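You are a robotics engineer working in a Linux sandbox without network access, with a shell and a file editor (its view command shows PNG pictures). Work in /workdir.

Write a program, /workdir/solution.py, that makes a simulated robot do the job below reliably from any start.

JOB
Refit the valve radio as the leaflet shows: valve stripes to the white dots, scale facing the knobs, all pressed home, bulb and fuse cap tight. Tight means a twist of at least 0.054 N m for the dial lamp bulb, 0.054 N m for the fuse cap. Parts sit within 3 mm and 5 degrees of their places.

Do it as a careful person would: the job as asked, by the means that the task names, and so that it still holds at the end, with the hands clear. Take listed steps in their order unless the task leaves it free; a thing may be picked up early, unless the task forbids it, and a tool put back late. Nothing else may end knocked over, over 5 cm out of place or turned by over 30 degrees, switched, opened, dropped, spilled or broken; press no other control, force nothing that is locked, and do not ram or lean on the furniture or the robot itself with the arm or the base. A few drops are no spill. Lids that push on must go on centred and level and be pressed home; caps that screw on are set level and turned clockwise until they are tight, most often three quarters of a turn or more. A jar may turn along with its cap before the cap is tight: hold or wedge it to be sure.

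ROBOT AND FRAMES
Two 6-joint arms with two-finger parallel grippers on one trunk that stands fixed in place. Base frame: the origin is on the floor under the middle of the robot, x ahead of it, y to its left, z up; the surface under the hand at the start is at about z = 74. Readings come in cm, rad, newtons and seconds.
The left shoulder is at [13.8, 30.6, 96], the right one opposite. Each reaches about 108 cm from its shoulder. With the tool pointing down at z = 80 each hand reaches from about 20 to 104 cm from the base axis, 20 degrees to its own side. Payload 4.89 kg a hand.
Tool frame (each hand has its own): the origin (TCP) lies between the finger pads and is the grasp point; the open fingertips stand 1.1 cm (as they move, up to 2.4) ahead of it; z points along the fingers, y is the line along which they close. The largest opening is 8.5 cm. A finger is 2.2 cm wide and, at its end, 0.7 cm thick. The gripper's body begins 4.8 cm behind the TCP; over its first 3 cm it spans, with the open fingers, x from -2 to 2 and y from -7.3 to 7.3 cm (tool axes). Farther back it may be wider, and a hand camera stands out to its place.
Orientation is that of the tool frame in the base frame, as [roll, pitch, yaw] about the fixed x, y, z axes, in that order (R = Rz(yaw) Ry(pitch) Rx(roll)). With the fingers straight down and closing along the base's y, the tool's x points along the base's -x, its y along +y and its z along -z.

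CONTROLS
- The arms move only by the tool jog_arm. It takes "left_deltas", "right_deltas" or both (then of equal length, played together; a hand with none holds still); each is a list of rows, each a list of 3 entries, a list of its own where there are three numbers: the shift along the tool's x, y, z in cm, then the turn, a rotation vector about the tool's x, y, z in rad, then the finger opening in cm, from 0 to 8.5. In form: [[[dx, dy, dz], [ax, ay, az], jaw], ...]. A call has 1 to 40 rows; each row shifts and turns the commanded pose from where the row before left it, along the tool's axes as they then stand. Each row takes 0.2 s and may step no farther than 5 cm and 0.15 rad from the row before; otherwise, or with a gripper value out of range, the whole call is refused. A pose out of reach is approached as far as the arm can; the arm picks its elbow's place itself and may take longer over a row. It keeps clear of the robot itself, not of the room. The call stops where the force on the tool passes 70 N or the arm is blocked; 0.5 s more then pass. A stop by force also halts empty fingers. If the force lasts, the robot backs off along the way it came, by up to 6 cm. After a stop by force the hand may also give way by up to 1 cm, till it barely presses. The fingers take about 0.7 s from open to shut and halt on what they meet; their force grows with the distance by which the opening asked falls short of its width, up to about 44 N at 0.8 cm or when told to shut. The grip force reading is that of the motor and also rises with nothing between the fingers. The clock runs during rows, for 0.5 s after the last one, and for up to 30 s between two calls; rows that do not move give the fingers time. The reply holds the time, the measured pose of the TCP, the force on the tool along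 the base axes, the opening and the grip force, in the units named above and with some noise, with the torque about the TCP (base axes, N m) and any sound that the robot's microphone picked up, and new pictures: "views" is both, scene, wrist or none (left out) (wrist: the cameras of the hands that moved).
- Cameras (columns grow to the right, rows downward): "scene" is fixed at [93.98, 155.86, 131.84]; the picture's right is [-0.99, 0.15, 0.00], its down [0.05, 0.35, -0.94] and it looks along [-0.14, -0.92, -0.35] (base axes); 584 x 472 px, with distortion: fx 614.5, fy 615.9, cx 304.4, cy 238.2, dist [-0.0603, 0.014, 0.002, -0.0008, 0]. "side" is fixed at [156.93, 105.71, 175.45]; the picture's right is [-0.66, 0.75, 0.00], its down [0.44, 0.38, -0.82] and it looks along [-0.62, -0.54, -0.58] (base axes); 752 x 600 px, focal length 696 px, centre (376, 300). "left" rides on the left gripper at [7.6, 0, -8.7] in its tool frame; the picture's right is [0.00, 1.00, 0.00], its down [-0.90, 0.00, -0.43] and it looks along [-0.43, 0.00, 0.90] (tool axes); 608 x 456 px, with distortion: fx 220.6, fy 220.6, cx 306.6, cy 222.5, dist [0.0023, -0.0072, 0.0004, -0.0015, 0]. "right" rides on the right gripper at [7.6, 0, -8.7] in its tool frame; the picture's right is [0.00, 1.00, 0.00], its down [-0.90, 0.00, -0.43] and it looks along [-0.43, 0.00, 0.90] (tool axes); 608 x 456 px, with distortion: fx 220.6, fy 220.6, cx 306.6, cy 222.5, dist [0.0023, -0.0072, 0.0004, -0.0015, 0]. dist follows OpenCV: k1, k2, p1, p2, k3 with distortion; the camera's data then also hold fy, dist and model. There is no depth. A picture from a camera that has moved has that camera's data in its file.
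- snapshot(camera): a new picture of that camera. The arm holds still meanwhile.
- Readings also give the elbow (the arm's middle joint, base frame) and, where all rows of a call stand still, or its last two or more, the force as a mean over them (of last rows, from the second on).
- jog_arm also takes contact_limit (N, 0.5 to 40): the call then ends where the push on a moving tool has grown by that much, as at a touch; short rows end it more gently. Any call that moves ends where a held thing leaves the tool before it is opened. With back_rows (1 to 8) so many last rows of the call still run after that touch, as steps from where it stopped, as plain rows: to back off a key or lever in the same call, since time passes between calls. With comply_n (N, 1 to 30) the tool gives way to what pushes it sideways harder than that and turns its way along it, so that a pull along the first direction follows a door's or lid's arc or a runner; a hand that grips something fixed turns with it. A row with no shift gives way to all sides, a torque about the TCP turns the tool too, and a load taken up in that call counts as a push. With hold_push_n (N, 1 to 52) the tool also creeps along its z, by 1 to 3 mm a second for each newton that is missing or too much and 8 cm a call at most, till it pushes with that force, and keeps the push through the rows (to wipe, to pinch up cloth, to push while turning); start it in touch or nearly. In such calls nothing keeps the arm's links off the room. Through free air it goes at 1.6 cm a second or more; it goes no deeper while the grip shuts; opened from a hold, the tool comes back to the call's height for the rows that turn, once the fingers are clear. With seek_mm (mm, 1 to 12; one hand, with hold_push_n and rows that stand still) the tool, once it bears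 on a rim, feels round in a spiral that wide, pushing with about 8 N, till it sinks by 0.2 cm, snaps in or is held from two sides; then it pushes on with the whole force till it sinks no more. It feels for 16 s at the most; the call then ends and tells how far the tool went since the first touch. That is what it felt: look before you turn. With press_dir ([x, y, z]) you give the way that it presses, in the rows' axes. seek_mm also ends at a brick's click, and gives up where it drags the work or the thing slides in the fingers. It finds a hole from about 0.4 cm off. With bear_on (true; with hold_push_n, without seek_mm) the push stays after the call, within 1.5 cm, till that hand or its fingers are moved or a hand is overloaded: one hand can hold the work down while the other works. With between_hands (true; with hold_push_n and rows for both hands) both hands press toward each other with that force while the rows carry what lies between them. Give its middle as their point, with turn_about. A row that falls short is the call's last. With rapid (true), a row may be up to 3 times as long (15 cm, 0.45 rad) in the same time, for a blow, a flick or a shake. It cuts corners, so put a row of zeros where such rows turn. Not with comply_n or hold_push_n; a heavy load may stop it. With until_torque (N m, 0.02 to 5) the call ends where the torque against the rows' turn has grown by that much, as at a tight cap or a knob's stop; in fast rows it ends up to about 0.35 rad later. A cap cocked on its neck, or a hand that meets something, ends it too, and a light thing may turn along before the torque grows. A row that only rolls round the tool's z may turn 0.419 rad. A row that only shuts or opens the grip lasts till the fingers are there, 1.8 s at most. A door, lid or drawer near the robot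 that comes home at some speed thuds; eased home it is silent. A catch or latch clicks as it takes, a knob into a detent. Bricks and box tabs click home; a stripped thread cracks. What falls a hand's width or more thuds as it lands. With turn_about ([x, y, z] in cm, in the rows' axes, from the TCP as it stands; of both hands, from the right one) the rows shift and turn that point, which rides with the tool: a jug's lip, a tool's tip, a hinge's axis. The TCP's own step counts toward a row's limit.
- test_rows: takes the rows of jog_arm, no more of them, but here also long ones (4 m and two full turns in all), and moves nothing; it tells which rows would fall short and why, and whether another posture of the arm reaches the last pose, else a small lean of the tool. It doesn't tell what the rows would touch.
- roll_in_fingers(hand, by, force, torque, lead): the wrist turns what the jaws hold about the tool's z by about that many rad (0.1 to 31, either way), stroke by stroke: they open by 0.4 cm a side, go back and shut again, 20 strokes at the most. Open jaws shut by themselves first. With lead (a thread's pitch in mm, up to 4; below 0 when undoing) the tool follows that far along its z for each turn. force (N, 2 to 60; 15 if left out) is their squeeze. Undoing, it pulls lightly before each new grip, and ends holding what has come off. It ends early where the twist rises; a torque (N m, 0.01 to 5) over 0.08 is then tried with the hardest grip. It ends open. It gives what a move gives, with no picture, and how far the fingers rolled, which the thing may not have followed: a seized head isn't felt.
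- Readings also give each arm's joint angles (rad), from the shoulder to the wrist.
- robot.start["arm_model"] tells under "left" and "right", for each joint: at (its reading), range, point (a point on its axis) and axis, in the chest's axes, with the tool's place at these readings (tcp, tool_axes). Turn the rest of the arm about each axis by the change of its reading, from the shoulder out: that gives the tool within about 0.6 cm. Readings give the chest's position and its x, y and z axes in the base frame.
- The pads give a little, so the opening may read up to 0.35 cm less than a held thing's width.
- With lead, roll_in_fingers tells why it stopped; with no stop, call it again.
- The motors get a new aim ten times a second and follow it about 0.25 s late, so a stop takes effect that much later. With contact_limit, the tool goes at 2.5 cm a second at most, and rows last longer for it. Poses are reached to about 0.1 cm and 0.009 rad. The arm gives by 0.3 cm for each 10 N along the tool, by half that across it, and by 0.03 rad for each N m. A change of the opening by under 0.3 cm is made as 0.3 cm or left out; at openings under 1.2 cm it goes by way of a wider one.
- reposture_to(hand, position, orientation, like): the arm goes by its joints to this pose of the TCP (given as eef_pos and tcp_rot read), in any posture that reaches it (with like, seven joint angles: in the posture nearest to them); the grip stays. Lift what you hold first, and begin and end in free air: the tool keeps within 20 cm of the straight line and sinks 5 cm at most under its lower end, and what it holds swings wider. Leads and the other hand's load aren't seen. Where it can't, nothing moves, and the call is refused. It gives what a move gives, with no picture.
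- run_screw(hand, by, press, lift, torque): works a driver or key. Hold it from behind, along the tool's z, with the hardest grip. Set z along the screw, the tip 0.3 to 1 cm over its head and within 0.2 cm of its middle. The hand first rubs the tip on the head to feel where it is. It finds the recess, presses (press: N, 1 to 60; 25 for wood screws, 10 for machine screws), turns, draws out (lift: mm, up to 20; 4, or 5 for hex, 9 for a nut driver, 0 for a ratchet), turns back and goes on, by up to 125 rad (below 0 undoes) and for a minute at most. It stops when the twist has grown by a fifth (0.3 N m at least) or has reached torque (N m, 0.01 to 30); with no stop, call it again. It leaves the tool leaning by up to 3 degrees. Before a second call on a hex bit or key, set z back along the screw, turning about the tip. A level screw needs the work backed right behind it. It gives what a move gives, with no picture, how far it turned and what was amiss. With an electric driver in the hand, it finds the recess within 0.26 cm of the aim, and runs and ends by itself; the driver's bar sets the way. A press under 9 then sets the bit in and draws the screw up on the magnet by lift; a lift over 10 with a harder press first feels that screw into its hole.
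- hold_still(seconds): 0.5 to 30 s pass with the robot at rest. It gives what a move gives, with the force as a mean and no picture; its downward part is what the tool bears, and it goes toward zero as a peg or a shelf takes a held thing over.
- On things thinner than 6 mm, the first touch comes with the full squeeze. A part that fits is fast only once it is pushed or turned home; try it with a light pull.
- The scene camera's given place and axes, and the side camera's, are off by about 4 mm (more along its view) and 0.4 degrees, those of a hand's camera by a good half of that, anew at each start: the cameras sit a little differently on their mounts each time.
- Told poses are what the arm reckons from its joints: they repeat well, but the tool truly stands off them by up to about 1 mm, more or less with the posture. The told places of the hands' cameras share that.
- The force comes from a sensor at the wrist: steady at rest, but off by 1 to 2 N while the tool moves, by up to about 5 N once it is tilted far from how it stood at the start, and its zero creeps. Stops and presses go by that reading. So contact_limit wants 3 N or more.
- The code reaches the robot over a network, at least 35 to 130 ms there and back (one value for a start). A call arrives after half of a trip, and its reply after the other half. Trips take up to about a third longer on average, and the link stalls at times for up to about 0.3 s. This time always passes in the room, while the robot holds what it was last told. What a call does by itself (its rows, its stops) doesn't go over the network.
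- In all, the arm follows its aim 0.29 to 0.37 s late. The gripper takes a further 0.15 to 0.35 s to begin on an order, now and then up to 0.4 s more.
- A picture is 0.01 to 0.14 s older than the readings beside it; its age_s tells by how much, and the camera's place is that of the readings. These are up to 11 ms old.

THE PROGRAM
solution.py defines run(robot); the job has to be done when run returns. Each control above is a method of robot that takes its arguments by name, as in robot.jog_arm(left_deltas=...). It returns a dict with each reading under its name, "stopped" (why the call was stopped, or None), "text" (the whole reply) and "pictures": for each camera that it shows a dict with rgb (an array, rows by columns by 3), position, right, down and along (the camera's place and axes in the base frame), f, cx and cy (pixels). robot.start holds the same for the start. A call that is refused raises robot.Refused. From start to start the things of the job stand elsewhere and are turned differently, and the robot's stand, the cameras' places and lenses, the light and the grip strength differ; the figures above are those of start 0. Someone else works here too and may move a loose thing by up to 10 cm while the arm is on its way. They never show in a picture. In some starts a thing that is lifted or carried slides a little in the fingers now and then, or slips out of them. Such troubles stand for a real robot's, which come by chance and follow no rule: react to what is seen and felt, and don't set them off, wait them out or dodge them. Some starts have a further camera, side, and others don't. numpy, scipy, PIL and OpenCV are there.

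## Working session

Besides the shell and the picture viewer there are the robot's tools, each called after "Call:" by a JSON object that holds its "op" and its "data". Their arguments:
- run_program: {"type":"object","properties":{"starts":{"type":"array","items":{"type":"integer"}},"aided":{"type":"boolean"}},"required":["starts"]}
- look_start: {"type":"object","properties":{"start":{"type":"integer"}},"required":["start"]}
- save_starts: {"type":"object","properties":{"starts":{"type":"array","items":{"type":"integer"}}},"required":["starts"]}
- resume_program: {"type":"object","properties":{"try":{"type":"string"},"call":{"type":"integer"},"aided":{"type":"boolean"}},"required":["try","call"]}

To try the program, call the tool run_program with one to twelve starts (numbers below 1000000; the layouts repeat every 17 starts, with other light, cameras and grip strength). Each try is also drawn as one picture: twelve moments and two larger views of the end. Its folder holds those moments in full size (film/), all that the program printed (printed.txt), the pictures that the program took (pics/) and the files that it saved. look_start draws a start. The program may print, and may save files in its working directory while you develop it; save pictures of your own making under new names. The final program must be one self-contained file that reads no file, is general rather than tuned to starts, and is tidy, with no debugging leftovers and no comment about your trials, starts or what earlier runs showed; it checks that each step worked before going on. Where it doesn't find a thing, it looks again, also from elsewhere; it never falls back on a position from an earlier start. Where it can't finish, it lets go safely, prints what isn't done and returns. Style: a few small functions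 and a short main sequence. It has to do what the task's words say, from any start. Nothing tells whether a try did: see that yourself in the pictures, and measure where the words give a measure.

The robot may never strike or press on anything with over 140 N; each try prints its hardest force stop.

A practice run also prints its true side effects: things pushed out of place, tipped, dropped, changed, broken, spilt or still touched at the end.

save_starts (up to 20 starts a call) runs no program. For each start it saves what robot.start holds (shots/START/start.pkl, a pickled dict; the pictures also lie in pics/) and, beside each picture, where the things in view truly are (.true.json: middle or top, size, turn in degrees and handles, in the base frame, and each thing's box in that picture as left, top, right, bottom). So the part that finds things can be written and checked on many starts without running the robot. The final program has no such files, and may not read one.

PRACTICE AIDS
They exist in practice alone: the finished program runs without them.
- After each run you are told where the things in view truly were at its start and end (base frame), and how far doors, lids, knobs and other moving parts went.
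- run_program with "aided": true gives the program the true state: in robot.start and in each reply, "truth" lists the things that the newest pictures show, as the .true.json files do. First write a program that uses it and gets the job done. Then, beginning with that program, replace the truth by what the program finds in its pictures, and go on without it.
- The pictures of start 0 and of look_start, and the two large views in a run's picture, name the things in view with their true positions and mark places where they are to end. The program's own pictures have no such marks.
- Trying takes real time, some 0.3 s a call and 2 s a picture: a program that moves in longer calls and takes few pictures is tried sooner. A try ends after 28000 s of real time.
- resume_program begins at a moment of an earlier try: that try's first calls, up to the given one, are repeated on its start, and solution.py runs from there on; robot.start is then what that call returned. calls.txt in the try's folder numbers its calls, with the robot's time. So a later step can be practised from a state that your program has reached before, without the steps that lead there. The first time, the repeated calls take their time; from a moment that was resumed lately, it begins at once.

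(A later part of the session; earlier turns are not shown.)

```bash
cd /workdir && cat src/45_finding.py src/50_solids.py src/55_planning.py
```

```text
# ---------------------------------------------------------------- finding parts

def lying(kind, x, y, z, yaw, roll=0.0):
    """The pose of a part that lies with its middle at (x, y, z) and its top toward yaw; at roll 0 its -y side is down."""
    dip = 0.03 if len(kind.bands) > 1 and kind.half[0] < 1.42 else 0.0
    return flat(x, y, z + 2 * dip, yaw) @ turn(Y * (np.pi / 2 + dip)) @ turn(Z * (np.pi / 2 + roll)) @ shift(z=-kind.height / 2)


def middle_of(kind, T):
    return apply(T, Z * kind.height / 2)


def is_upright(T):
    return bool(T[2, 2] > 0.9)


def lying_look(kind, z):
    """Bare metal is much like the table and counts little."""
    width, length, look = 2 * min(kind.half), kind.height, []
    coloured = [band for band in kind.bands if band[0] != METAL]
    for materials, low, high in kind.bands:
        inside = area((low + high - length) / 2, 0, max(high - low - 0.7, 0.4), max(width - 0.9, 0.4))
        look.append((materials, z, inside, 0.2 if materials == METAL else 1 / len(coloured)))
    for materials, low, high in coloured:
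        look.append((materials, z, border((low + high - length) / 2, 0, high - low + 1.6, 2 * max(kind.half) + 1.4), -1 / len(coloured)))
    return look + [("brass ochre wood", z, area(0.6 - length / 2, 0, 0.6, 1.4), 0.15 * bool(kind.pins))]


def standing_look(kind, foot):
    rounds = [(materials, round(foot + kind.height - 0.4), radius) for materials, radius in kind.top]
    rounds += [(materials, round(foot + (low + high) / 2), min(kind.half) / 2) for materials, low, high in kind.bands[:1]]
    return ([(materials, z, disc(0, 0, radius), 1 / len(rounds)) for materials, z, radius in rounds]
            + [(materials, z, disc(0, 0, max(kind.half) + 1), -1 / len(rounds)) for materials, z, _ in rounds])


def likeness(views, kind, T, solids=()):
    """How much the pictures show the part's materials where it would be. A side that hardly shows counts little."""
    ends = kind.top if is_upright(T) or not kind.bands else ()
    skins = [(materials, disc(0, 0, radius) + Z * (kind.height - 0.1), Z) for materials, radius in ends]
    for materials, low, high in kind.bands:
        normals = lathe([(0, 1)] * 4)
        skins.append((materials, normals * (*kind.half, 0) + Z * np.repeat(np.linspace(low + 0.4, high - 0.4, 4), 32)[:, None], normals))
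    sums = np.full((len(skins), 2), 1e-6)
    for view in views:
        eye = apply(inverse(T), view.camera[:3, 3])
        for row, (materials, points, normals) in zip(sums, skins):
            pixels = view.project(apply(T, points))
            weights = (dot(unit(eye - points), normals) - 0.4).clip(0) * view.shows(pixels) / len(points)
            weights *= in_sight(view, apply(T, points) + 0.2 * Z, solids)
            row += weights @ odds_of(colour_odds(view.tones(pixels)), materials), weights.sum()
    trust = (sums[:, 1] / max(len(views), 1) / 0.05).clip(0, 1)
    return float(np.prod((0.03 + 0.96 * sums[:, 0] / sums[:, 1]) ** (trust / max(trust.sum(), 1))))


def best_views(views, point, count, solids=()):
    """The views that show the point nearest and most from above."""
    cube = point + 2 * corners(*[(-1, 1)] * 3)
    near = sorted(views, key=lambda view: np.linalg.norm((view.camera[:3, 3] - point) * [1.4, 1.4, 1]))
    showing = (view for view in near if view.shows(view.project(cube)).mean() > 0.6 and in_sight(view, point[None] + 0.7 * Z, solids))
    return list(itertools.islice(showing, count))


def refit(views, kind, T, solids=(), rolling=True):
    """Refines the pose of a resting part, and rates it from 0 to 1."""
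    middle = middle_of(kind, T)
    views = best_views(views, middle, 3, solids)
    if not views:
        return T, 0.0
    centre, spins = shift(*middle), rolling and len(kind.pins) > 1 and not kind.square and not is_upright(T)
    place = lambda n, view=None: nudged(centre, n) @ inverse(centre) @ T @ turn(Z * n[3] * spins)
    turns = kind.square or not is_upright(T)
    n, share = fit_edges(views, kind.pieces, place, (1.0, 1.0, 0.3 if turns else 1e-4, 0.5), (6, 3.5, 2, 2), solids)
    return place(n), share * likeness(views, kind, place(n), solids)


def is_missing(view, kind, T, solids=()):
    """Whether the picture shows neither the part's colours nor its edges at T, though it should."""
    if not best_views([view], middle_of(kind, T), 1, solids) or 0.3 < likeness([view], kind, T, solids) < 1:
        return False
    return fit_flat([view], kind.pieces, T, (3, 2), solids, (0.05, 0.05, 0.01))[1] < 0.4


def guesses(chart, kind, floor, has_room):
    """Rough poses of the part wherever the chart looks like it. floor(points) gives the level that a part rests on there."""
    levels = floor(plane_points(np.eye(4), chart.xs, chart.ys))
    flat_ones, upright_ones = [], []
    for level in np.unique(levels[np.isfinite(levels)]):
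        allowed, weight = levels == level, 1.0 if level == TABLE_Z else 0.75
        for half, roll in {kind.half[0]: np.pi / 2, kind.half[1]: 0.0}.items() if kind.bands else ():
            look, roll = lying_look(kind, round(2 * (level + (1.4 if kind.square else 1) * half)) / 2), roll if kind.square else 0.6
            flat_ones += [(weight * score, lying(kind, x, y, level + half, yaw, roll))
                          for score, x, y, yaw in chart.match(look, compass(24), 10, 2.5, allowed)]
        if min(kind.half) > 0.9:
            upright_ones += [(score, shift(x, y, level)) for score, x, y, _ in chart.match(standing_look(kind, level), [0], 4, 2.5, allowed)]
    best = lambda found: [T for score, T in sorted(found, key=lambda item: -item[0]) if score > 0.15 and has_room(T)]
    return best(flat_ones)[:6] + best(upright_ones)[:2 if kind.bands else 4]


def swung(kind, T, angle):
    """The pose turned about the upright through the middle of the part's first band."""
    centre = shift(*apply(T, Z * sum(kind.bands[0][1:]) / 2))
    return centre @ turn(Z * angle) @ inverse(centre) @ T


def turned_round(kind, T):
    """The other poses that have nearly the same coloured body."""
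    if is_upright(T):
        return [T @ turn(Z * a) for a in (0.4, 0.8, 1.2, 1.6, 2.0, 2.4, 2.8)[:7 if kind.symmetry == 2 else 3]] if kind.square and kind.pins else []
    if not kind.bands or len(kind.bands) > 1 and kind.bands[1][0] != METAL:
        return []
    return [swung(kind, T, a) for a in compass(2 if kind.bands[0][2] > 5 else 16 if kind.height > 5 else 8)[1:]]


def best_fit(views, kind, T, solids=()):
    """The best refined (pose, rating) among T and its turned forms. Where both ends look alike, the pins decide."""
    views = best_views(views, middle_of(kind, T), 3, solids)
    if likeness(views, kind, T, solids) < 0.2:
        return T, 0.0
    T, rating = max((refit(views, kind, other, solids) for other in [T] + turned_round(kind, T)), key=lambda fit: fit[1])
    T, rating = max((T, rating), refit(views, kind, T, solids), key=lambda fit: fit[1])
    if kind.symmetry > 1 and not is_upright(T):
        pins = lambda T: max(pin_edges(views, kind, T @ turn(Z * roll)) for roll in ((0,) if kind.square else compass(12)[:6]))
        T = max(T, refit(views, kind, swung(kind, T, np.pi), solids)[0], key=pins)
    return T, rating


def stripe_roll(views, T, solids=()):
    """The turn about a valve's axis that brings its -y side to the white stripe, or None if no view shows the stripe."""
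    angles = compass(180)
    normals = np.stack([np.sin(angles), -np.cos(angles), 0 * angles], -1)
    points = 1.43 * normals + np.array([1.7, 2.0, 2.3, 2.6])[:, None, None] * Z
    best = (0.25, None)
    for view in views:
        pixels, rays = view.project(apply(T, points)), unit(apply(inverse(T), view.camera[:3, 3]) - points)
        facing = dot(rays, normals)
        seen = (facing > 0.2) & (facing < 0.93) & view.shows(pixels) & in_sight(view, apply(T, points).reshape(-1, 3), solids).reshape(facing.shape)
        tones = view.tones(pixels)
        light = cv2.blur(tones[..., 0] - abs(tones[..., 1:]).sum(-1) / 2, (3, 1))
        ridge = (light - np.maximum(np.roll(light, 6, 1), np.roll(light, -6, 1))) * seen
        ridge = np.sort(ridge, 0)[:3].mean(0)
        best = max(best, (ridge.max(), angles[ridge.argmax()]), key=lambda item: item[0])
    return best[1]


def pin_edges(views, kind, T):
    """How much more of the pins' outline lies on edges than chance would have it."""
    score = 0.0
    for view in views:
        points, normals = outline(view, kind.pieces, T, 1.5)
        on_pins = (points[:, 2] < PIN - 0.1) & (np.hypot(*points[:, :2].T) < 1.1)
        pixels = view.project(apply(T, points[on_pins]))
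        edges, weights = nearest_edges(view, pixels, normals[on_pins], 2)
        score += (weights * np.exp(-dot(edges - pixels, normals[on_pins]) ** 2) - 0.35).sum()
    return score


def pin_roll(views, kind, T):
    """The turn about a round part's axis at which its pins meet the most edges, or None if they hardly show."""
    found = []
    for roll in compass(24)[:24 // kind.symmetry]:
        place = lambda n, view=None: T @ flat(n[0], n[1], 0, roll + n[2])
        n = fit_edges(views, kind.pieces[:1] + kind.pieces[-len(kind.pins):], place, (0.05, 0.05, 0.2), (3, 2))[0]
        found.append((pin_edges(views, kind, place(n)), roll + n[2]))
    score, roll = max(found)
    return roll if score > 2 else None


# ---------------------------------------------------------------- what the hand must keep clear of

HOVER = 6.0


def block(T, x, y, z, rounding=0.0):
    """A box with these spans in the frame T, its upright edges rounded."""
    spans = np.array([x, y, z], float)
    return T @ shift(*spans.mean(1)), np.ptp(spans, axis=1) / 2, rounding


def post(T, x, y, radius, top):
    return block(T, (x - radius, x + radius), (y - radius, y + radius), (0, top), radius)


def slab(T, width, depth):
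    """A flat thing that rests on the table and has its top's middle at T."""
    return block(T, (-width / 2, width / 2), (-depth / 2, depth / 2), (TABLE_Z - 2 - T[2, 3], 0))


def body(kind, T):
    x, y = np.maximum(kind.half, 1.42) if len(kind.bands) > 1 else kind.half
    return block(T, (-x, x), (-y, y), (0, kind.height), 0 if kind.square else x)


def deck_solids(deck):
    return ([slab(deck, 35, 22.5), block(deck, (-16.2, -10.1), (1.9, 8.5), (0, 5.1)), post(deck, *FUSE_HOLDER, 1.0, 2.0),
             post(deck, *LAMP_HOLDER, 0.7, 2.1)] + [post(deck, *shaft, 0.7, 1.4) for shaft in SHAFTS]
            + [post(deck, VALVE_X[name], VALVE_Y, 1.75, 1.0) for name in ("mixer", "amplifier")]
            + [block(deck, (x - 0.55, x + 0.55), (9.25, 10.75), (0, 4.4)) for x in (-6.8, 12.8)])


def distances(solids, points, reach=8.0):
    """The signed distance from each point to the nearest solid; right only up to reach."""
    cloud = np.ascontiguousarray(points.reshape(-1, 3).T, np.float32)
    nearest = np.minimum(cloud[2] - TABLE_Z, reach)
    low, high = cloud.min(1, initial=1e3) - reach, cloud.max(1, initial=-1e3) + reach
    for T, half, rounding in solids:
        extent = abs(T[:3, :3]) @ half
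        if (T[:3, 3] + extent > low).all() and (T[:3, 3] - extent < high).all():
            local = inverse(T).astype(np.float32)
            x, y, z = abs(local[:3, :3] @ cloud + local[:3, 3:]) - np.float32(half - (rounding, rounding, 0))[:, None]
            side = np.sqrt(x.clip(0) ** 2 + y.clip(0) ** 2) + np.maximum(x, y).clip(None, 0) - np.float32(rounding)
            nearest = np.minimum(nearest, np.sqrt(side.clip(0) ** 2 + z.clip(0) ** 2) + np.maximum(side, z).clip(None, 0))
    return nearest.reshape(points.shape[:-1])


def finger_balls(opening):
    """Rows of x, y, z and radius in the tool frame that cover the two fingers' ends."""
    y, tip = opening / 2, fingertip(opening)
    points = np.r_[corners((-1.1, 1.1), (y, y + 0.72), tip - np.array([0, 0.5, 1.1, 1.9, 2.8, 3.7])),
                   corners((0,), (y, y + 0.72), (tip,)), corners((-0.8, 0.8), (y + 1.38,), tip - np.array([0.6, 1.2, 2.0, 3.0]))]
    return np.c_[np.r_[points, points * [1, -1, 1]], np.full(2 * len(points), 0.06)]


def hand_balls(opening):
    """The same for the rest of the gripper, with a margin."""
    y, tip = opening / 2, fingertip(opening)
    links = [(x, *place, 1.05) for x, start, end in ((1.05, (y + 0.75, tip - 4.5), (1.4, -8.4)), (0.5, (y + 2.55, tip - 5.1), (6.1, -7.4)))
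             for place in np.linspace(start, end, 4)]
    half = np.array(links + [(0.5, 2.0, -7.6, 1.7), (0.5, 0, -7.6, 1.7), (0, 4.0, -9.5, 2.2)])
    return np.concatenate([half * (a, b, 1, 1) for a in (1, -1) for b in (1, -1)]
                          + [[(8.4, 0, -10.2, 2.8), (5, 0, -11.3, 2.3), (-3.6, 0, -10.2, 2.6), (0, 0, -11.8, 4.3), (0, 0, -15.5, 4.6),
                              (0, 0, -19.5, 5.2)]])


def gripper_balls(opening):
    return np.r_[finger_balls(opening), hand_balls(opening)]


def part_balls(kind, T):
    """Balls that cover a part at T."""
    radius = min(kind.half) * (1.4 if kind.square else 1.1) + 0.2
    along = lambda low, high: np.linspace(low, high, int((high - low) / 1.5) + 2)
    across = along(-kind.half[0], kind.half[0]) if kind.half[0] > radius else (0,)
    centres = corners(across, (0,), along(min(radius, kind.height / 2), max(kind.height - radius, kind.height / 2)))
    return np.c_[apply(T, centres), np.full(len(centres), radius)]


def clearance(solids, tools, balls):
    """For a stack of tool poses, how far the balls stay from the solids."""
    centres = balls[:, :3] @ tools[:, :3, :3].transpose(0, 2, 1) + tools[:, None, :3, 3]
    return (distances(solids, centres) - balls[:, 3]).min(1)


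def arm_clearance(solids, side, tools):
    """The same for wrist and forearm; below zero also where a pose is out of reach."""
    joints, reachable = backward(side, tools)
    elbow, end, first, second = forward(side, joints)[1]
    centres = np.stack([second, first, end] + [end + (elbow - end) * k for k in (0.25, 0.5)], 1)
    return np.where(reachable, distances(solids, centres).min(1) - 7.0, -1.0)


def way_out(tools):
    """The steepest way up along which the pads slide off what is between them."""
    return unit(Z - tools[..., :3, 1] * tools[..., 2, 1, None])


def backed_off(tools, distance):
    moved = tools.copy()
    moved[..., :3, 3] += way_out(tools) * distance
    return moved


def corner_clearance(solids, tools, opening):
    """How far the solids' sharp top corners, which may fit between the balls, stay from the fingers."""
    points = np.concatenate([apply(T, patch(0, 0, 2 * x, 2 * y) + z * Z) for T, (x, y, z), rounding in solids if not rounding])
    local = (points - tools[:, None, :3, 3]) @ tools[:, :3, :3]
    local[..., 1] = abs(local[..., 1])
    inner = shift(0, opening / 2, 400 + fingertip(opening))
    finger = [block(inner, (-1.1, 1.1), (0, 0.72), (-3.7, 0)), block(inner, (-0.8, 0.8), (0, 1.38), (-3.7, -0.6))]
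    return distances(finger, local + 400 * Z).min(1) - 0.1


def approach_clearance(solids, side, tools, opening):
    """The least clearance on the way down to each pose."""
    if not len(tools):
        return np.zeros(0)
    least = np.minimum(arm_clearance(solids, side, tools), arm_clearance(solids, side, backed_off(tools, HOVER)))
    for distance in (0, 0.8, 2.0, 4.0, HOVER):
        clear = least > -0.2
        if not clear.any():
            break
        moved = backed_off(tools[clear], distance)
        least[clear] = np.minimum(least[clear], clearance(solids, moved, gripper_balls(opening)))
        if distance < 1:
            least[clear] = np.minimum(least[clear], corner_clearance(solids, moved, opening))
    return least


# ---------------------------------------------------------------- choosing grasps

@dataclass(eq=False)
class Part:
    name: str
    place: tuple  # on the deck
    home: float  # the height of its foot over the deck once it is in
    depth: float  # how far it goes down from where a miss would stop it
    free: float  # how far above home it is clear of its seat
    touch: float  # the force, in N, that tells of a miss
    pressed: bool = True  # whether it has to be pressed home
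    T: np.ndarray = None  # its pose, while it is found and not in the hand
    rating: float = 0.0  # how well the pictures bore that pose out
    roll_known: bool = False
    screwed: float = 0.0  # how far it has been turned in its thread
    snags: tuple = ()  # tool poses at which taking it failed
    cleared: tuple = ()  # the parts that were moved out of its way
    fitted: bool = False

    @property
    def kind(self):
        return KINDS[self.name]

    @property
    def middle(self):
        return middle_of(self.kind, self.T)


@dataclass(eq=False)
class Grasp:
    hold: np.ndarray  # the tool's pose in the part's frame
    width: float
    slack: float  # room on each side while the fingers come and go
    cost: float
    firm: bool  # good for pushing the part home
    goal: np.ndarray = None  # where the part is to go
    origin: np.ndarray = None  # the tool's pose when the part was taken


def contact_heights(kind, axis, hold):
    """The heights on the part, 0.1 apart, at which the pads bear on it."""
    tip = fingertip(kind.widths[axis])
    across = np.arange(0.1 - min(kind.half[1 - axis], 1.5), min(kind.half[1 - axis], 1.5), 0.2) if kind.square else (-0.2, 0, 0.2)
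    along = np.arange(*kind.grip, 0.1)
    x, _, ahead = apply(inverse(hold), corners(across, (0,), along)).T
    return along[((abs(x) < 1.1) & (ahead < tip) & (ahead > tip - 3.7)).reshape(-1, len(along)).sum(0) >= 3]


@functools.lru_cache(None)
def holds(kind, axis):
    """Tool poses that close along y on the part's width along that axis, with their cost, firmness and family.

    A valve's base is good enough for moving it about."""
    width, found = kind.widths[axis], []
    base = kind.bands[0][2] if len(kind.bands) > 1 else 0.0
    wanted = min(2.6, 0.8 * (kind.grip[1] - max(kind.grip[0], base + 0.3)))
    for tilt, camera in itertools.product((0, 15, 30, 40, 50, 60, 75, 90, 110, 130, 145), (0, 1)):
        places = itertools.product(np.linspace(*kind.grip, 11 if base else 7), (-1.3, -1.0, -0.6, -0.3, 0.0, 0.25, 0.45, 0.7, 1.1, 1.9))
        for z, depth in places if tilt else [(z, 0) for z in np.arange(*kind.grip, 0.2)]:
            hold = shift(z=z) @ turn(Y * np.radians(tilt)) @ turn(X * np.pi) @ turn(Z * np.pi * camera) @ shift(z=depth - fingertip(width))
            heights, lowest = contact_heights(kind, axis, hold), apply(hold, finger_balls(width)[:, :3])[:, 2].min()
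            length, on_base = 0.1 * len(heights), (heights < base + 0.25).any()
            cost = 3 * max(0, 1 - length / wanted) - 0.1 * length + 0.8 * min(tilt / 57, 1.6) ** 2 + 0.03 * lowest + 0.1 * abs(hold[0, 3])
            if length > 0.45:
                found.append((hold, cost + 1.5 * on_base, length > 0.55 * wanted and tilt <= 60 and not on_base,
                              1000 * tilt + 100 * camera + int(12 * lowest / kind.height + 20)))
    columns = [np.array(column) for column in zip(*found)]
    palm = hand_balls(width)
    free = clearance([body(kind, shift(z=100))], shift(z=100) @ columns[0], palm[abs(palm[:, 1]) < 1]) > 0
    return [column[free] for column in columns]


@functools.lru_cache(None)
def end_holds(kind):
    """The same for pinching the part from end to end, which is only good for laying it down elsewhere."""
    found = [(aimed(Z * kind.height / 2, -X, Y * camera) @ shift(side, 0, depth - fingertip(kind.height)), 4 - depth + abs(side), False, camera)
             for camera, side, depth in itertools.product((1, -1), (0, 0.4, -0.4), (0.3, 0.6, 0.9))]
    return [np.array(column) for column in zip(*found)]


def rolls(part):
    """The turns about the part's axis at which the fingers may close on it, each with the axis along which they close."""
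    kind, up = part.kind, np.arctan2(part.T[2, 1], part.T[2, 0])
    if kind.square:
        found = [(0, 1), (np.pi, 1)] + [(np.pi / 2, 0), (-np.pi / 2, 0)] * (kind.half[0] < 4)
    else:
        found = [(roll, 1) for roll in (compass(24) if is_upright(part.T) else up + np.radians((0, -10, 10, -20, 20)))]
    if kind.pins and kind.height < 7.5 and not is_upright(part.T):
        found += [(up + lean, 2) for lean in np.radians((0, -15, 15, -30, 30, -42, 42, -54, 54))]
    return found


def strain(joints):
    """A cost for postures near the ends of the elbow's and the wrist's ranges."""
    bend, roll = joints[:, 2], abs(joints[:, 5])
    return 2 * (0.6 - bend).clip(0) + 8 * (bend - 2.48).clip(0) + 0.05 * roll ** 2 + 5 * (roll - 2.7).clip(0)


def grasps(solids, side, part):
    """The ways to take the part where it is."""
    found = []
    for roll, axis in rolls(part):
        stack, costs, firm, family = holds(part.kind, axis) if axis < 2 else end_holds(part.kind)
        stack, width = turn(Z * roll) @ stack, part.kind.widths[axis]
        tools = part.T @ stack
        joints, usable = backward(side, tools)
        costs = costs + strain(joints) / 2 + (tools[:, 2, 1] / 0.35) ** 2
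        for snag in part.snags:
            costs = costs + 2.5 * (np.linalg.norm(tools[:, :3, 3] - snag[:3, 3], axis=1) < 1.0) * (tools[:, :3, 2] @ snag[:3, 2] > 0.97)
        usable &= (tools[:, 2, 2] < -0.45) & (abs(tools[:, 2, 1]) < 0.4) & (joints[:, 2] < 2.6)
        usable[usable] = clearance(solids, tools[usable], finger_balls(width)[::6]) > 0
        left, best = np.flatnonzero(usable), {}
        for slack, penalty in ((0.7, 0.0), (0.4, 0.3), (0.2, 1.2)):
            room = approach_clearance(solids, side, tools[left], width + 2 * slack)
            for i, free in zip(left[room > 0], room[room > 0]):
                cost = costs[i] + penalty + 4 * max(0, 0.2 - free)
                if family[i] not in best or cost < best[family[i]].cost:
                    best[family[i]] = Grasp(stack[i], width, slack, cost, firm[i])
            left = left[room < 0.1]
        found += best.values()
    return found


def pairings(solids, side, options, goals, goal_costs=0.0):
    """The grasps, each with a goal at which the hand has room to let go, the best first."""
    if not options or not len(goals):
        return
    tools = (np.array(goals)[None] @ np.array([grasp.hold for grasp in options])[:, None]).reshape(-1, 4, 4)
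    joints, reachable = backward(side, tools)
    costs = (np.array([grasp.cost for grasp in options])[:, None] + goal_costs + np.zeros(len(goals))).ravel()
    costs = costs + strain(joints)
    order = [i for i in np.argsort(costs) if reachable[i] and tools[i, 2, 2] < -0.45]
    for first in range(0, min(len(order), 6000), 300):
        batch = np.array(order[first:first + 300])
        widths = np.array([options[i // len(goals)].width for i in batch])
        room = np.zeros(len(batch))
        for width in set(widths):
            room[widths == width] = approach_clearance(solids, side, tools[batch[widths == width]], width + 0.8)
        totals = costs[batch] + 2 * (0.5 - room).clip(0)
        for k in np.argsort(totals):
            if room[k] > 0:
                yield replace(options[batch[k] // len(goals)], goal=goals[batch[k] % len(goals)], cost=totals[k])
```

```bash
cd /workdir && cat src/60_bench.py src/65_looking.py
```

```text
# ---------------------------------------------------------------- what is known about the bench

def leaflet_parts():
    """The parts in the leaflet's order."""
    plugged = lambda name, place, free=1.65: Part(name, place, -1.25, 1.25, free, 8)
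    return ([plugged("aerial", (-15.0, 9.5), 5.6), Part("scale", (3.0, 10.0), 0.0, 4.3, 4.8, 2.2)]
            + [plugged("coil can", PLATES[1]), plugged("coil can", PLATES[2]), plugged("capacitor", PLATES[0])]
            + [Part("bulb", LAMP_HOLDER, 2.0, 0.8, 0.8, 2.5, False)]
            + [plugged(name, (VALVE_X[name], VALVE_Y)) for name in ("detector", "output", "rectifier", "mixer", "amplifier")]
            + [Part("screening can", (VALVE_X[name], VALVE_Y), 0.05, 1.0, 6.6, 8) for name in ("mixer", "amplifier")]
            + [Part("fuse", FUSE_HOLDER, 0.2, 1.8, 2.3, 2.5, False), plugged("plug", (-7.5, -8.0))]
            + [Part("fuse cap", FUSE_HOLDER, 1.9, 1.5, 2.0, 2.5, False)] + [Part("knob", shaft, 0.4, 1.35, 1.7, 10) for shaft in SHAFTS])


FIXTURES = {"deck": (DECK_LOOK, DECK_MARKS, DECK_Z, 35.0, 22.5), "rack": (RACK_LOOK, RACK_MARKS, RACK_Z, 18.0, 30.0),
            "tray": (TRAY_LOOK, TRAY_MARKS, TRAY_Z, 18.0, 30.0), "spare": (SPARE_LOOK, SPARE_MARKS, TRAY_Z, 15.0, 28.0),
            "leaflet": (LEAFLET_LOOK, LEAFLET_MARKS, TABLE_Z, 42.0, 0.1)}


class Bench:
    """The poses of the fixtures (the spare tray belongs to another job), of the parts and of what the hand carries."""

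    def __init__(self, hand):
        self.hand, self.parts, self.frames = hand, leaflet_parts(), {}
        self.bystanders, self.mirages, self.surveys, self.rim, self.scores = [], [], 0, None, {}
        self.load, self.grasp = None, None

    def solids(self, *without):
        found = self.bystanders + [body(part.kind, part.T) for part in self.parts if part.T is not None and part not in without]
        for name, T in self.frames.items():
            if name == "leaflet":
                found.append(block(T @ LEAFLET_SHEET, (-21.5, 21.5), (0, 30.5), (-3, 0.5)))
            else:
                found += deck_solids(T) if name == "deck" else [slab(T, *FIXTURES[name][3:])]
        return found

    def is_holding(self):
        left = "left the tool" in self.hand.stopped
        return self.load is not None and not left and self.hand.opening > max(self.grasp.width - 0.35, self.grasp.width / 2)

    def covers(self, name, points, margin=0.0):
        local = abs(apply(inverse(self.frames[name]), points))
        return (local[..., 0] < FIXTURES[name][3] / 2 + margin) & (local[..., 1] < FIXTURES[name][4] / 2 + margin)

    def floor(self, points):
        """The level on which a part would rest at each point; not a number where none can be."""
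        levels = np.where(np.any([self.covers(name, points, 24) for name in ("deck", "rack", "tray")], 0), TABLE_Z, np.nan)
        for name in set(self.frames) - {"leaflet"}:
            levels[self.covers(name, points)] = np.nan if name == "spare" else FIXTURES[name][2]
        if "leaflet" in self.frames:
            local = apply(inverse(self.frames["leaflet"]), points)
            levels[(abs(local[..., 0]) < 21) & (local[..., 1] > 0) & (local[..., 1] < 30)] = np.nan
        return levels

    def on_table(self, point):
        """Whether the point lies among the things that the table was seen to bear."""
        return cv2.pointPolygonTest(self.rim, tuple(map(float, point[:2])), True) > -0.3

    def free_spots(self, part):
        """A few points, on the table and on the rack, with room to lay a part down."""
        grid = apply(self.frames["deck"], area(0, 0, 80, 80, 1.5))
        grid = grid[[cv2.pointPolygonTest(self.rim, tuple(point), True) > 2 for point in grid[:, :2].tolist()]] * (1, 1, 0) + TABLE_Z * Z
        room = distances(self.solids(part), grid + 8 * Z, 20).clip(0, 8) / 4 + self.elbow_room(part, grid)
        room -= 0.3 * (np.linalg.norm((grid - shoulder(self.hand.side))[:, :2], axis=1) - 80).clip(0)
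        spots = []
        for point in grid[np.argsort(-room)][:np.sum(room > 5)]:
            if len(spots) < 4 and all(np.linalg.norm(point - spot) > 7 for spot in spots):
                spots.append(point)
        return spots + [apply(self.frames["rack"], RACK_FLAT)]

    def elbow_room(self, part, points):
        return distances([(shift(z=50) @ T, half, rounding) for T, half, rounding in self.solids(part)], points + 51.5 * Z, 8)

    def stands(self, part):
        """The poses in which the trays hold such a part."""
        rack, tray = self.frames["rack"], self.frames["tray"]
        places = {"knob": KNOB_PLACES, "screening can": CAN_PLACES, "fuse cap": [CAP_PLACE]}.get(part.name, [])
        holes = [AERIAL_HOLE] if part.name == "aerial" else RACK_HOLES + [PLUG_HOLE] * (part.name == "plug") if part.kind.pins else []
        sunk = {"fuse": [shift(*FUSE_PLACE, -1.4)], "bulb": [shift(*BULB_HOLE, -0.9)],
                "scale": [flat(*SCALE_PLACE, 0, -np.pi / 2)]}.get(part.name, [])
        return [rack @ shift(*hole, -PIN) for hole in holes] + [tray @ T for T in sunk + [shift(*place, 0) for place in places]]

    def seats(self, part):
        return [self.frames["deck"] @ flat(*part.place, part.home, roll) for roll in compass(part.kind.symmetry or 24)]

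    def has_room(self, part, T, squeeze=0.8):
        """Whether the part could be at T without lying in the other things, its support aside."""
        radius = min(part.kind.half)
        axis = apply(T, np.outer(np.linspace(min(PIN + radius, part.kind.height / 2), part.kind.height - radius, 5), Z))
        return distances(self.solids(part), axis + Z * (1.5 * is_upright(T) + max(0, 0.2 - squeeze))).min() > radius - squeeze

    def balance(self, views):
        """Takes the white balance from the table round the fixtures, where it is a little shaded."""
        points = np.concatenate([apply(self.frames[name], border(0, 0, *np.add(FIXTURES[name][3:], margin)))
                                 for name in ("deck", "rack", "tray") for margin in (6, 9)]) * (1, 1, 0) + TABLE_Z * Z
        self.hand.grey = 1.1 * bench_grey(views, points[self.floor(points) == TABLE_Z])

    def find_fixtures(self, chart, names):
        """Tells whether all of them are known afterwards."""
        points = plane_points(np.eye(4), chart.xs, chart.ys)
        for name in names:
            look, marks, z = FIXTURES[name][:3]
            allowed = ~np.any([self.covers(other, points, 5) for other in set(self.frames) - {name}] + [points[..., 2] > 0], 0)
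            if name == "spare":
                allowed &= self.covers("rack", points, 20)
            score, x, y, yaw = chart.match(look, compass(90), allowed=allowed)[0]
            T, share = fit_flat(chart.views, marks, flat(x, y, z, yaw))
            self.scores[name] = score, share
            if score > (0.35 if name in ("leaflet", "spare") else 0.55):
                self.frames[name] = T
        return set(names) <= set(self.frames)

    def find_bystanders(self, chart):
        """Whatever stands on the spare tray."""
        if "spare" in self.frames:
            points = plane_points(np.eye(4), chart.xs, chart.ys)
            taken = (chart.odds(TRAY_Z + 1, "wood") < 0.4) & self.covers("spare", points, -2.0)
            for contour in cv2.findContours(taken.astype(np.uint8), cv2.RETR_EXTERNAL, cv2.CHAIN_APPROX_NONE)[0]:
                middle, size, angle = cv2.minAreaRect(points[contour[:, 0, 1], contour[:, 0, 0], :2].astype(np.float32))
                x, y = np.array(size) / 2 + 0.3
                if len(contour) > 8:
                    self.bystanders.append(block(flat(*middle, TRAY_Z, np.radians(angle)), (-x, x), (-y, y), (0, 6), 0.7 * min(x, y)))

    def track(self, view):
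        """Brings the near fixtures' poses in line with a new picture."""
        solids = self.solids()
        if self.load:
            solids.append(body(self.load.kind, view.tool @ inverse(self.grasp.hold)))
        for name in set(self.frames) - {"leaflet"}:
            if self.covers(name, view.tool[:3, 3], 7):
                T, share = fit_flat([view], FIXTURES[name][1], self.frames[name], (5, 3, 2, 2), solids, (0.1, 0.1, 0.004))
                if share > 0.5:
                    for part in self.parts:
                        if part.fitted and name == "deck":
                            part.T = T @ inverse(self.frames[name]) @ part.T
                    self.frames[name] = T

    def find_parts(self, parts, chart, least):
        """Looks for the parts where they are expected, and for the rest all over the chart. The surest finds count first."""
        near = lambda T: T is not None and chart.xs[0] < T[0, 3] < chart.xs[-1] and chart.ys[0] < T[1, 3] < chart.ys[-1]
        before = {part: part.T for part in parts}
        for part in parts:
            part.T = None
        for guessing, limit in ((False, 0.45), (True, least)):
            found = []
            for part in {part.name: part for part in parts if part.T is None}.values():
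                poses = [T for T in self.stands(part) + [before[twin] for twin in parts if twin.name == part.name] if near(T)]
                if guessing:
                    poses += guesses(chart, part.kind, self.floor, lambda T: self.has_room(part, T, 1.2))
                found += self.ratings(part, chart.views, poses)
            for rating, name, T in sorted(found, key=lambda item: -item[0] * 0.7 ** self.doubts(*item[1:])):
                part = next((part for part in parts if part.name == name and part.T is None), None)
                if part and rating > limit and self.has_room(part, T):
                    part.T, part.rating = T, rating
        for part, T in before.items():
            part.roll_known &= T is not None and part.T is not None and is_upright(T) and gap(T, part.T)[0] < 0.5
            if part.roll_known and not part.kind.square:
                part.T = part.T @ turn(Z * yaw_of(inverse(part.T) @ T))

    def ratings(self, part, views, poses):
        """(rating, name, refined pose) for each pose. Poses that parts seldom take count less."""
        found, solids = [], self.solids(part)
        for T, rating in (best_fit(views, part.kind, T, solids) for T in poses if self.has_room(part, T, 1.2)):
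            if not any(gap(T, stand)[0] < 0.7 for stand in self.stands(part)):
                rating *= 0.95 if not is_upright(T) and self.floor(middle_of(part.kind, T)) == TABLE_Z else 0.8
            found.append((rating, part.name, T))
        return found

    def doubts(self, name, T):
        """How often a close look did not bear out such a part there."""
        return sum(name == other and gap(T, place)[0] < 3 for other, place in self.mirages)


# ---------------------------------------------------------------- getting about and looking

def swing(side, A, B, step=4.5):
    """Poses from A (left out) to B with all joints turning evenly."""
    start, end = backward(side, np.array([A, B]))[0]
    along = lambda count: list(forward(side, np.linspace(start, end, count + 1))[0])
    rough = along(12)
    distance, angle = np.max([gap(P, Q) for P, Q in zip(rough, rough[1:])], 0)
    return along(int(12.5 * max(distance / step, angle * 32 / step)) + 1)[1:-1] + [B]


def raised(side, T, height):
    """T lifted to at least this height, and drawn toward the shoulder as far as the arm's reach demands."""
    inward = unit((shoulder(side) - T[:3, 3]) * (1, 1, 0))
    poses = np.array([shift(*max(0, height - T[2, 3]) * (Z + slope * inward)) @ T for slope in (0, 0.15, 0.3, 0.5, 0.8, 1.2, 2.0)])
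    return poses[backward(side, poses)[1].argmax()]


def travel(bench, goal):
    """Moves the hand to the goal by the lowest way that keeps it and its load clear."""
    hand, solids = bench.hand, bench.solids()
    balls = gripper_balls(hand.opening if bench.load else max(hand.jaw, hand.opening))
    if bench.load:
        balls = np.r_[balls, part_balls(bench.load.kind, inverse(bench.grasp.hold))]
    near = bench.load or gap(hand.tool, goal)[0] < 3
    for height in (0, 86, 90, 94, 98, 103, 110, 118) if near else (TALL + 2, 91, 94, 98, 103, 110, 118):
        A, B = raised(hand.side, hand.tool, height), raised(hand.side, goal, height)
        legs = lambda step: [between(hand.tool, A, step), swing(hand.side, A, B, step), between(B, goal, step)]
        path = np.array([hand.tool] + sum(legs(1.5), []))
        room = np.minimum(clearance(solids, path, balls), 2 * arm_clearance(solids, hand.side, path) + 1)
        run = 0.2 * np.r_[0, np.cumsum(np.linalg.norm(np.diff(path[:, :2, 3], axis=0), axis=1))]
        if (room >= np.minimum(1.2, np.minimum(room[0] + run, room[-1] + run[-1] - run) - 0.15)).all():
            if not hand.play([T for leg in legs(4.5) for T in leg + leg[-1:] * (len(leg) > 1)]):
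                raise Trouble(f"the arm was stopped on its way ({hand.stopped})")
            return
    raise Trouble("there is no clear way for the arm")


def look_at(bench, point, offset):
    """Takes a picture of the point from about point + offset."""
    hand, eye = bench.hand, point + offset
    outward = unit((eye - shoulder(hand.side)) * (1, 1, 0))
    choices = list(itertools.product((0, 2, 4, 7, 11, 16, 22), (0, 2, 5, 9), np.radians((0, 20, 35, 50)), compass(12)))
    tools = np.array([shift(*eye - back * outward + up * Z) @ turn(np.cross(outward, Z) * tilt) @ turn(Z * yaw) @ turn(X * np.pi)
                      for back, up, tilt, yaw in choices]) @ shift(*-CAMERA[:3, 3])
    x, y, z = (inverse(tools @ CAMERA) @ np.r_[point, 1])[:, :3].T
    joints = backward(hand.side, np.r_[tools, [hand.tool]])[0]
    costs = (np.array([back + 0.7 * up for back, up, _, _ in choices]) + 5 * np.hypot(x / z, y / z + 0.25)
             + 1.2 * abs(joints[:-1] - joints[-1]).max(1))
    usable = (abs(x) < 0.6 * z) & (y > -0.6 * z) & (y < 0.05 * z) & (arm_clearance(bench.solids(), hand.side, tools) > 0.5)
    usable[usable] = clearance(bench.solids() + [slab(shift(z=TALL - 1.5), 400, 400)], tools[usable], gripper_balls(8.5)) > 1.5
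    if not usable.any():
        raise Trouble("the camera can't get there")
    hand.jaw = 8.5
    travel(bench, tools[np.flatnonzero(usable)[costs[usable].argmin()]])
    return hand.look()


def look_down(hand, x, y, facing=X):
    """Takes a picture from so high up that nothing on the bench is in the way."""
    goal = aimed((x, y, 116), -Z, -facing)
    hand.line(shift(z=max(0, 116 - hand.tool[2, 3])) @ hand.tool)
    hand.play(swing(hand.side, hand.tool, goal) + [goal])
    return hand.look()


def overview(hands):
    """Finds the fixtures, and gives the bench with the arm that is nearer to the rack. The other arm is put aside."""
    bench, views = Bench(hands[0]), []
    for spots in (((48, 32), (78, 36)), ((60, 60), (70, 15))):
        views += [look_down(hand, x, y * hand.side) for hand in sorted(hands, key=lambda hand: abs(hand.tool[1, 3])) for x, y in spots]
        for hand in hands:
            hand.grey = 0.93 * bench_grey([view for view in views if view.hand is hand], area(70, 30 * hand.side, 50, 60, 1.0) + TABLE_Z * Z)
        if bench.find_fixtures(Chart(views, (70, 0), 85, 0.5), ("deck", "rack", "tray")):
            break
    else:
        raise Trouble("the radio and its trays are not all in sight")
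    bench.hand, idle = sorted(hands, key=lambda hand: np.linalg.norm(bench.frames["rack"][:3, 3] - shoulder(hand.side)))
    idle.play(swing(idle.side, idle.tool, aimed((28, 48 * idle.side, 115), -Z, -X)))
    views, middle = [view for view in views if view.hand is bench.hand], bench.frames["deck"][:3, 3]
    for angles in ((0.9, -0.9), (1.8, -1.8)):
        views += [look_down(bench.hand, *middle[:2], heading(angle)) for angle in angles]
        bench.balance(views)
        if bench.find_fixtures(Chart(views, middle, 60, 0.5), ("leaflet",)):
            return bench
    raise Trouble("the leaflet is not in sight")


def calibrate(bench):
    """Finds how the camera sits on the hand, from three differently turned looks at the deck."""
    hand, deck, views = bench.hand, bench.frames["deck"], []
    inward = unit((shoulder(hand.side) - deck[:3, 3]) * (1, 1, 0))
    for yaw in (-1.7, 0, 1.7):
        tools = np.array([aimed(deck[:3, 3] + inward * back + Z * (13 + back), -Z, apply(turn(Z * yaw), inward)) for back in range(0, 20, 2)])
        room = np.minimum(clearance(bench.solids(), tools, gripper_balls(8.5)) - 1.5, arm_clearance(bench.solids(), hand.side, tools))
        travel(bench, tools[np.argmax(room > 0.9)])
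        views.append(hand.look())
    mount = lambda n: shift(*n[3:6]) @ turn(n[6:9])
    place = lambda n, view: view.told @ inverse(mount(n)) @ inverse(view.told) @ nudged(deck, n)
    n, share = fit_edges(views, DECK_MARKS, place, (1, 1, 0.3, 0.3, 0.3, 0.3, 0.005, 0.005, 0.005), (14, 10, 7, 4, 2.5, 2, 2))
    if share < 0.7:
        raise Trouble("the deck does not show clearly enough to measure the camera by it")
    hand.mount, bench.frames["deck"] = mount(n), nudged(deck, n)


def survey(bench):
    """Looks all round the fixtures, each time from other places, and finds the loose parts."""
    spots = ([("tray", *spot) for spot in ((13, -8), (13, 14), (-12, 18), (-4, -4), (-22, -16))]
             + [("rack", x, y * way) for x, way in ((26, 1), (9, -1), (-9, 1)) for y in (-15, 0, 15)])
    offset = (30, 24, 35)[bench.surveys % 3] * Z + min(bench.surveys, 1) * 5 * heading(2.4 * bench.surveys)
    views = [look_at(bench, apply(bench.frames[name], (x, y + 2, 0)), offset) for name, x, y in spots]
    bench.balance(views)
    chart = Chart(views, bench.frames["deck"][:3, 3], 60, 1 / 3)
    if not bench.surveys:
        bench.find_fixtures(chart, ("rack", "tray", "spare"))
        bench.find_bystanders(chart)
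    bench.surveys += 1
    loose = {part: part.T for part in bench.parts if not part.fitted and part is not bench.load}
    bench.find_parts(list(loose), chart, 0.25)
    for part, T in loose.items():
        if part.T is None and T is not None and bench.has_room(part, T):
            part.T = T
    feet = [apply(T, patch(0, 0, *FIXTURES[name][3:])) for name, T in bench.frames.items()]
    bench.rim = cv2.convexHull(np.float32(np.vstack(feet + [part.middle for part in bench.parts if part.T is not None])[:, :2]))


def find_stripe(bench, part, views):
    """Looks at a standing valve from the sides till its stripe shows."""
    side = -part.T[:3, 1] if part.roll_known else unit((shoulder(bench.hand.side) - part.middle) * (1, 1, 0))
    for angle in (0, 1.9, -1.9, np.pi):
        views.append(look_at(bench, part.middle, Z * 15 + 12 * apply(turn(Z * angle), side)))
        part.T = refit(views, part.kind, part.T, bench.solids(part))[0]
        roll = stripe_roll(views[2:], part.T, bench.solids(part))
        part.T, part.roll_known = part.T @ turn(Z * (roll or 0)), roll is not None
        if part.roll_known:
            return


def inspect(bench, part):
    """Finds the part's pose, and those of its neighbours, from close by; gives the pictures."""
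    for _ in range(4):
        if part.T is None:
            survey(bench)
            continue
        expected, middle = part.T, part.middle
        across = np.cross(Z, unit((middle - shoulder(bench.hand.side)) * (1, 1, 0)))
        views = [look_at(bench, middle, 20 * Z + side * across) for side in (-5.5, 5.5)]
        bench.track(views[1])
        bench.find_parts([part], Chart(views, middle, 16, 0.25), max(0.3, 0.42 - 0.04 * bench.doubts(part.name, expected)))
        if part.T is not None and np.linalg.norm(part.middle - middle) < 2.5:
            break
        bench.mirages.append((part.name, expected))
    else:
        raise Trouble("it does not show clearly")
    for other in bench.parts:
        if other.T is not None and other is not part and not other.fitted and np.linalg.norm(other.middle - part.middle) < 11:
            T, rating = best_fit(views, other.kind, other.T, bench.solids(other))
            other.T = T if rating > 0.45 and not is_upright(T) else other.T
    if part.kind.square or not part.kind.symmetry:
        part.roll_known = True
    elif is_upright(part.T) and part.kind.symmetry == 1:
        find_stripe(bench, part, views)
    elif not is_upright(part.T):
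        roll = pin_roll(views, part.kind, part.T) if part.kind.symmetry == 2 else None
        part.T, part.roll_known = part.T @ turn(Z * (roll or 0)), roll is not None
    return views
```

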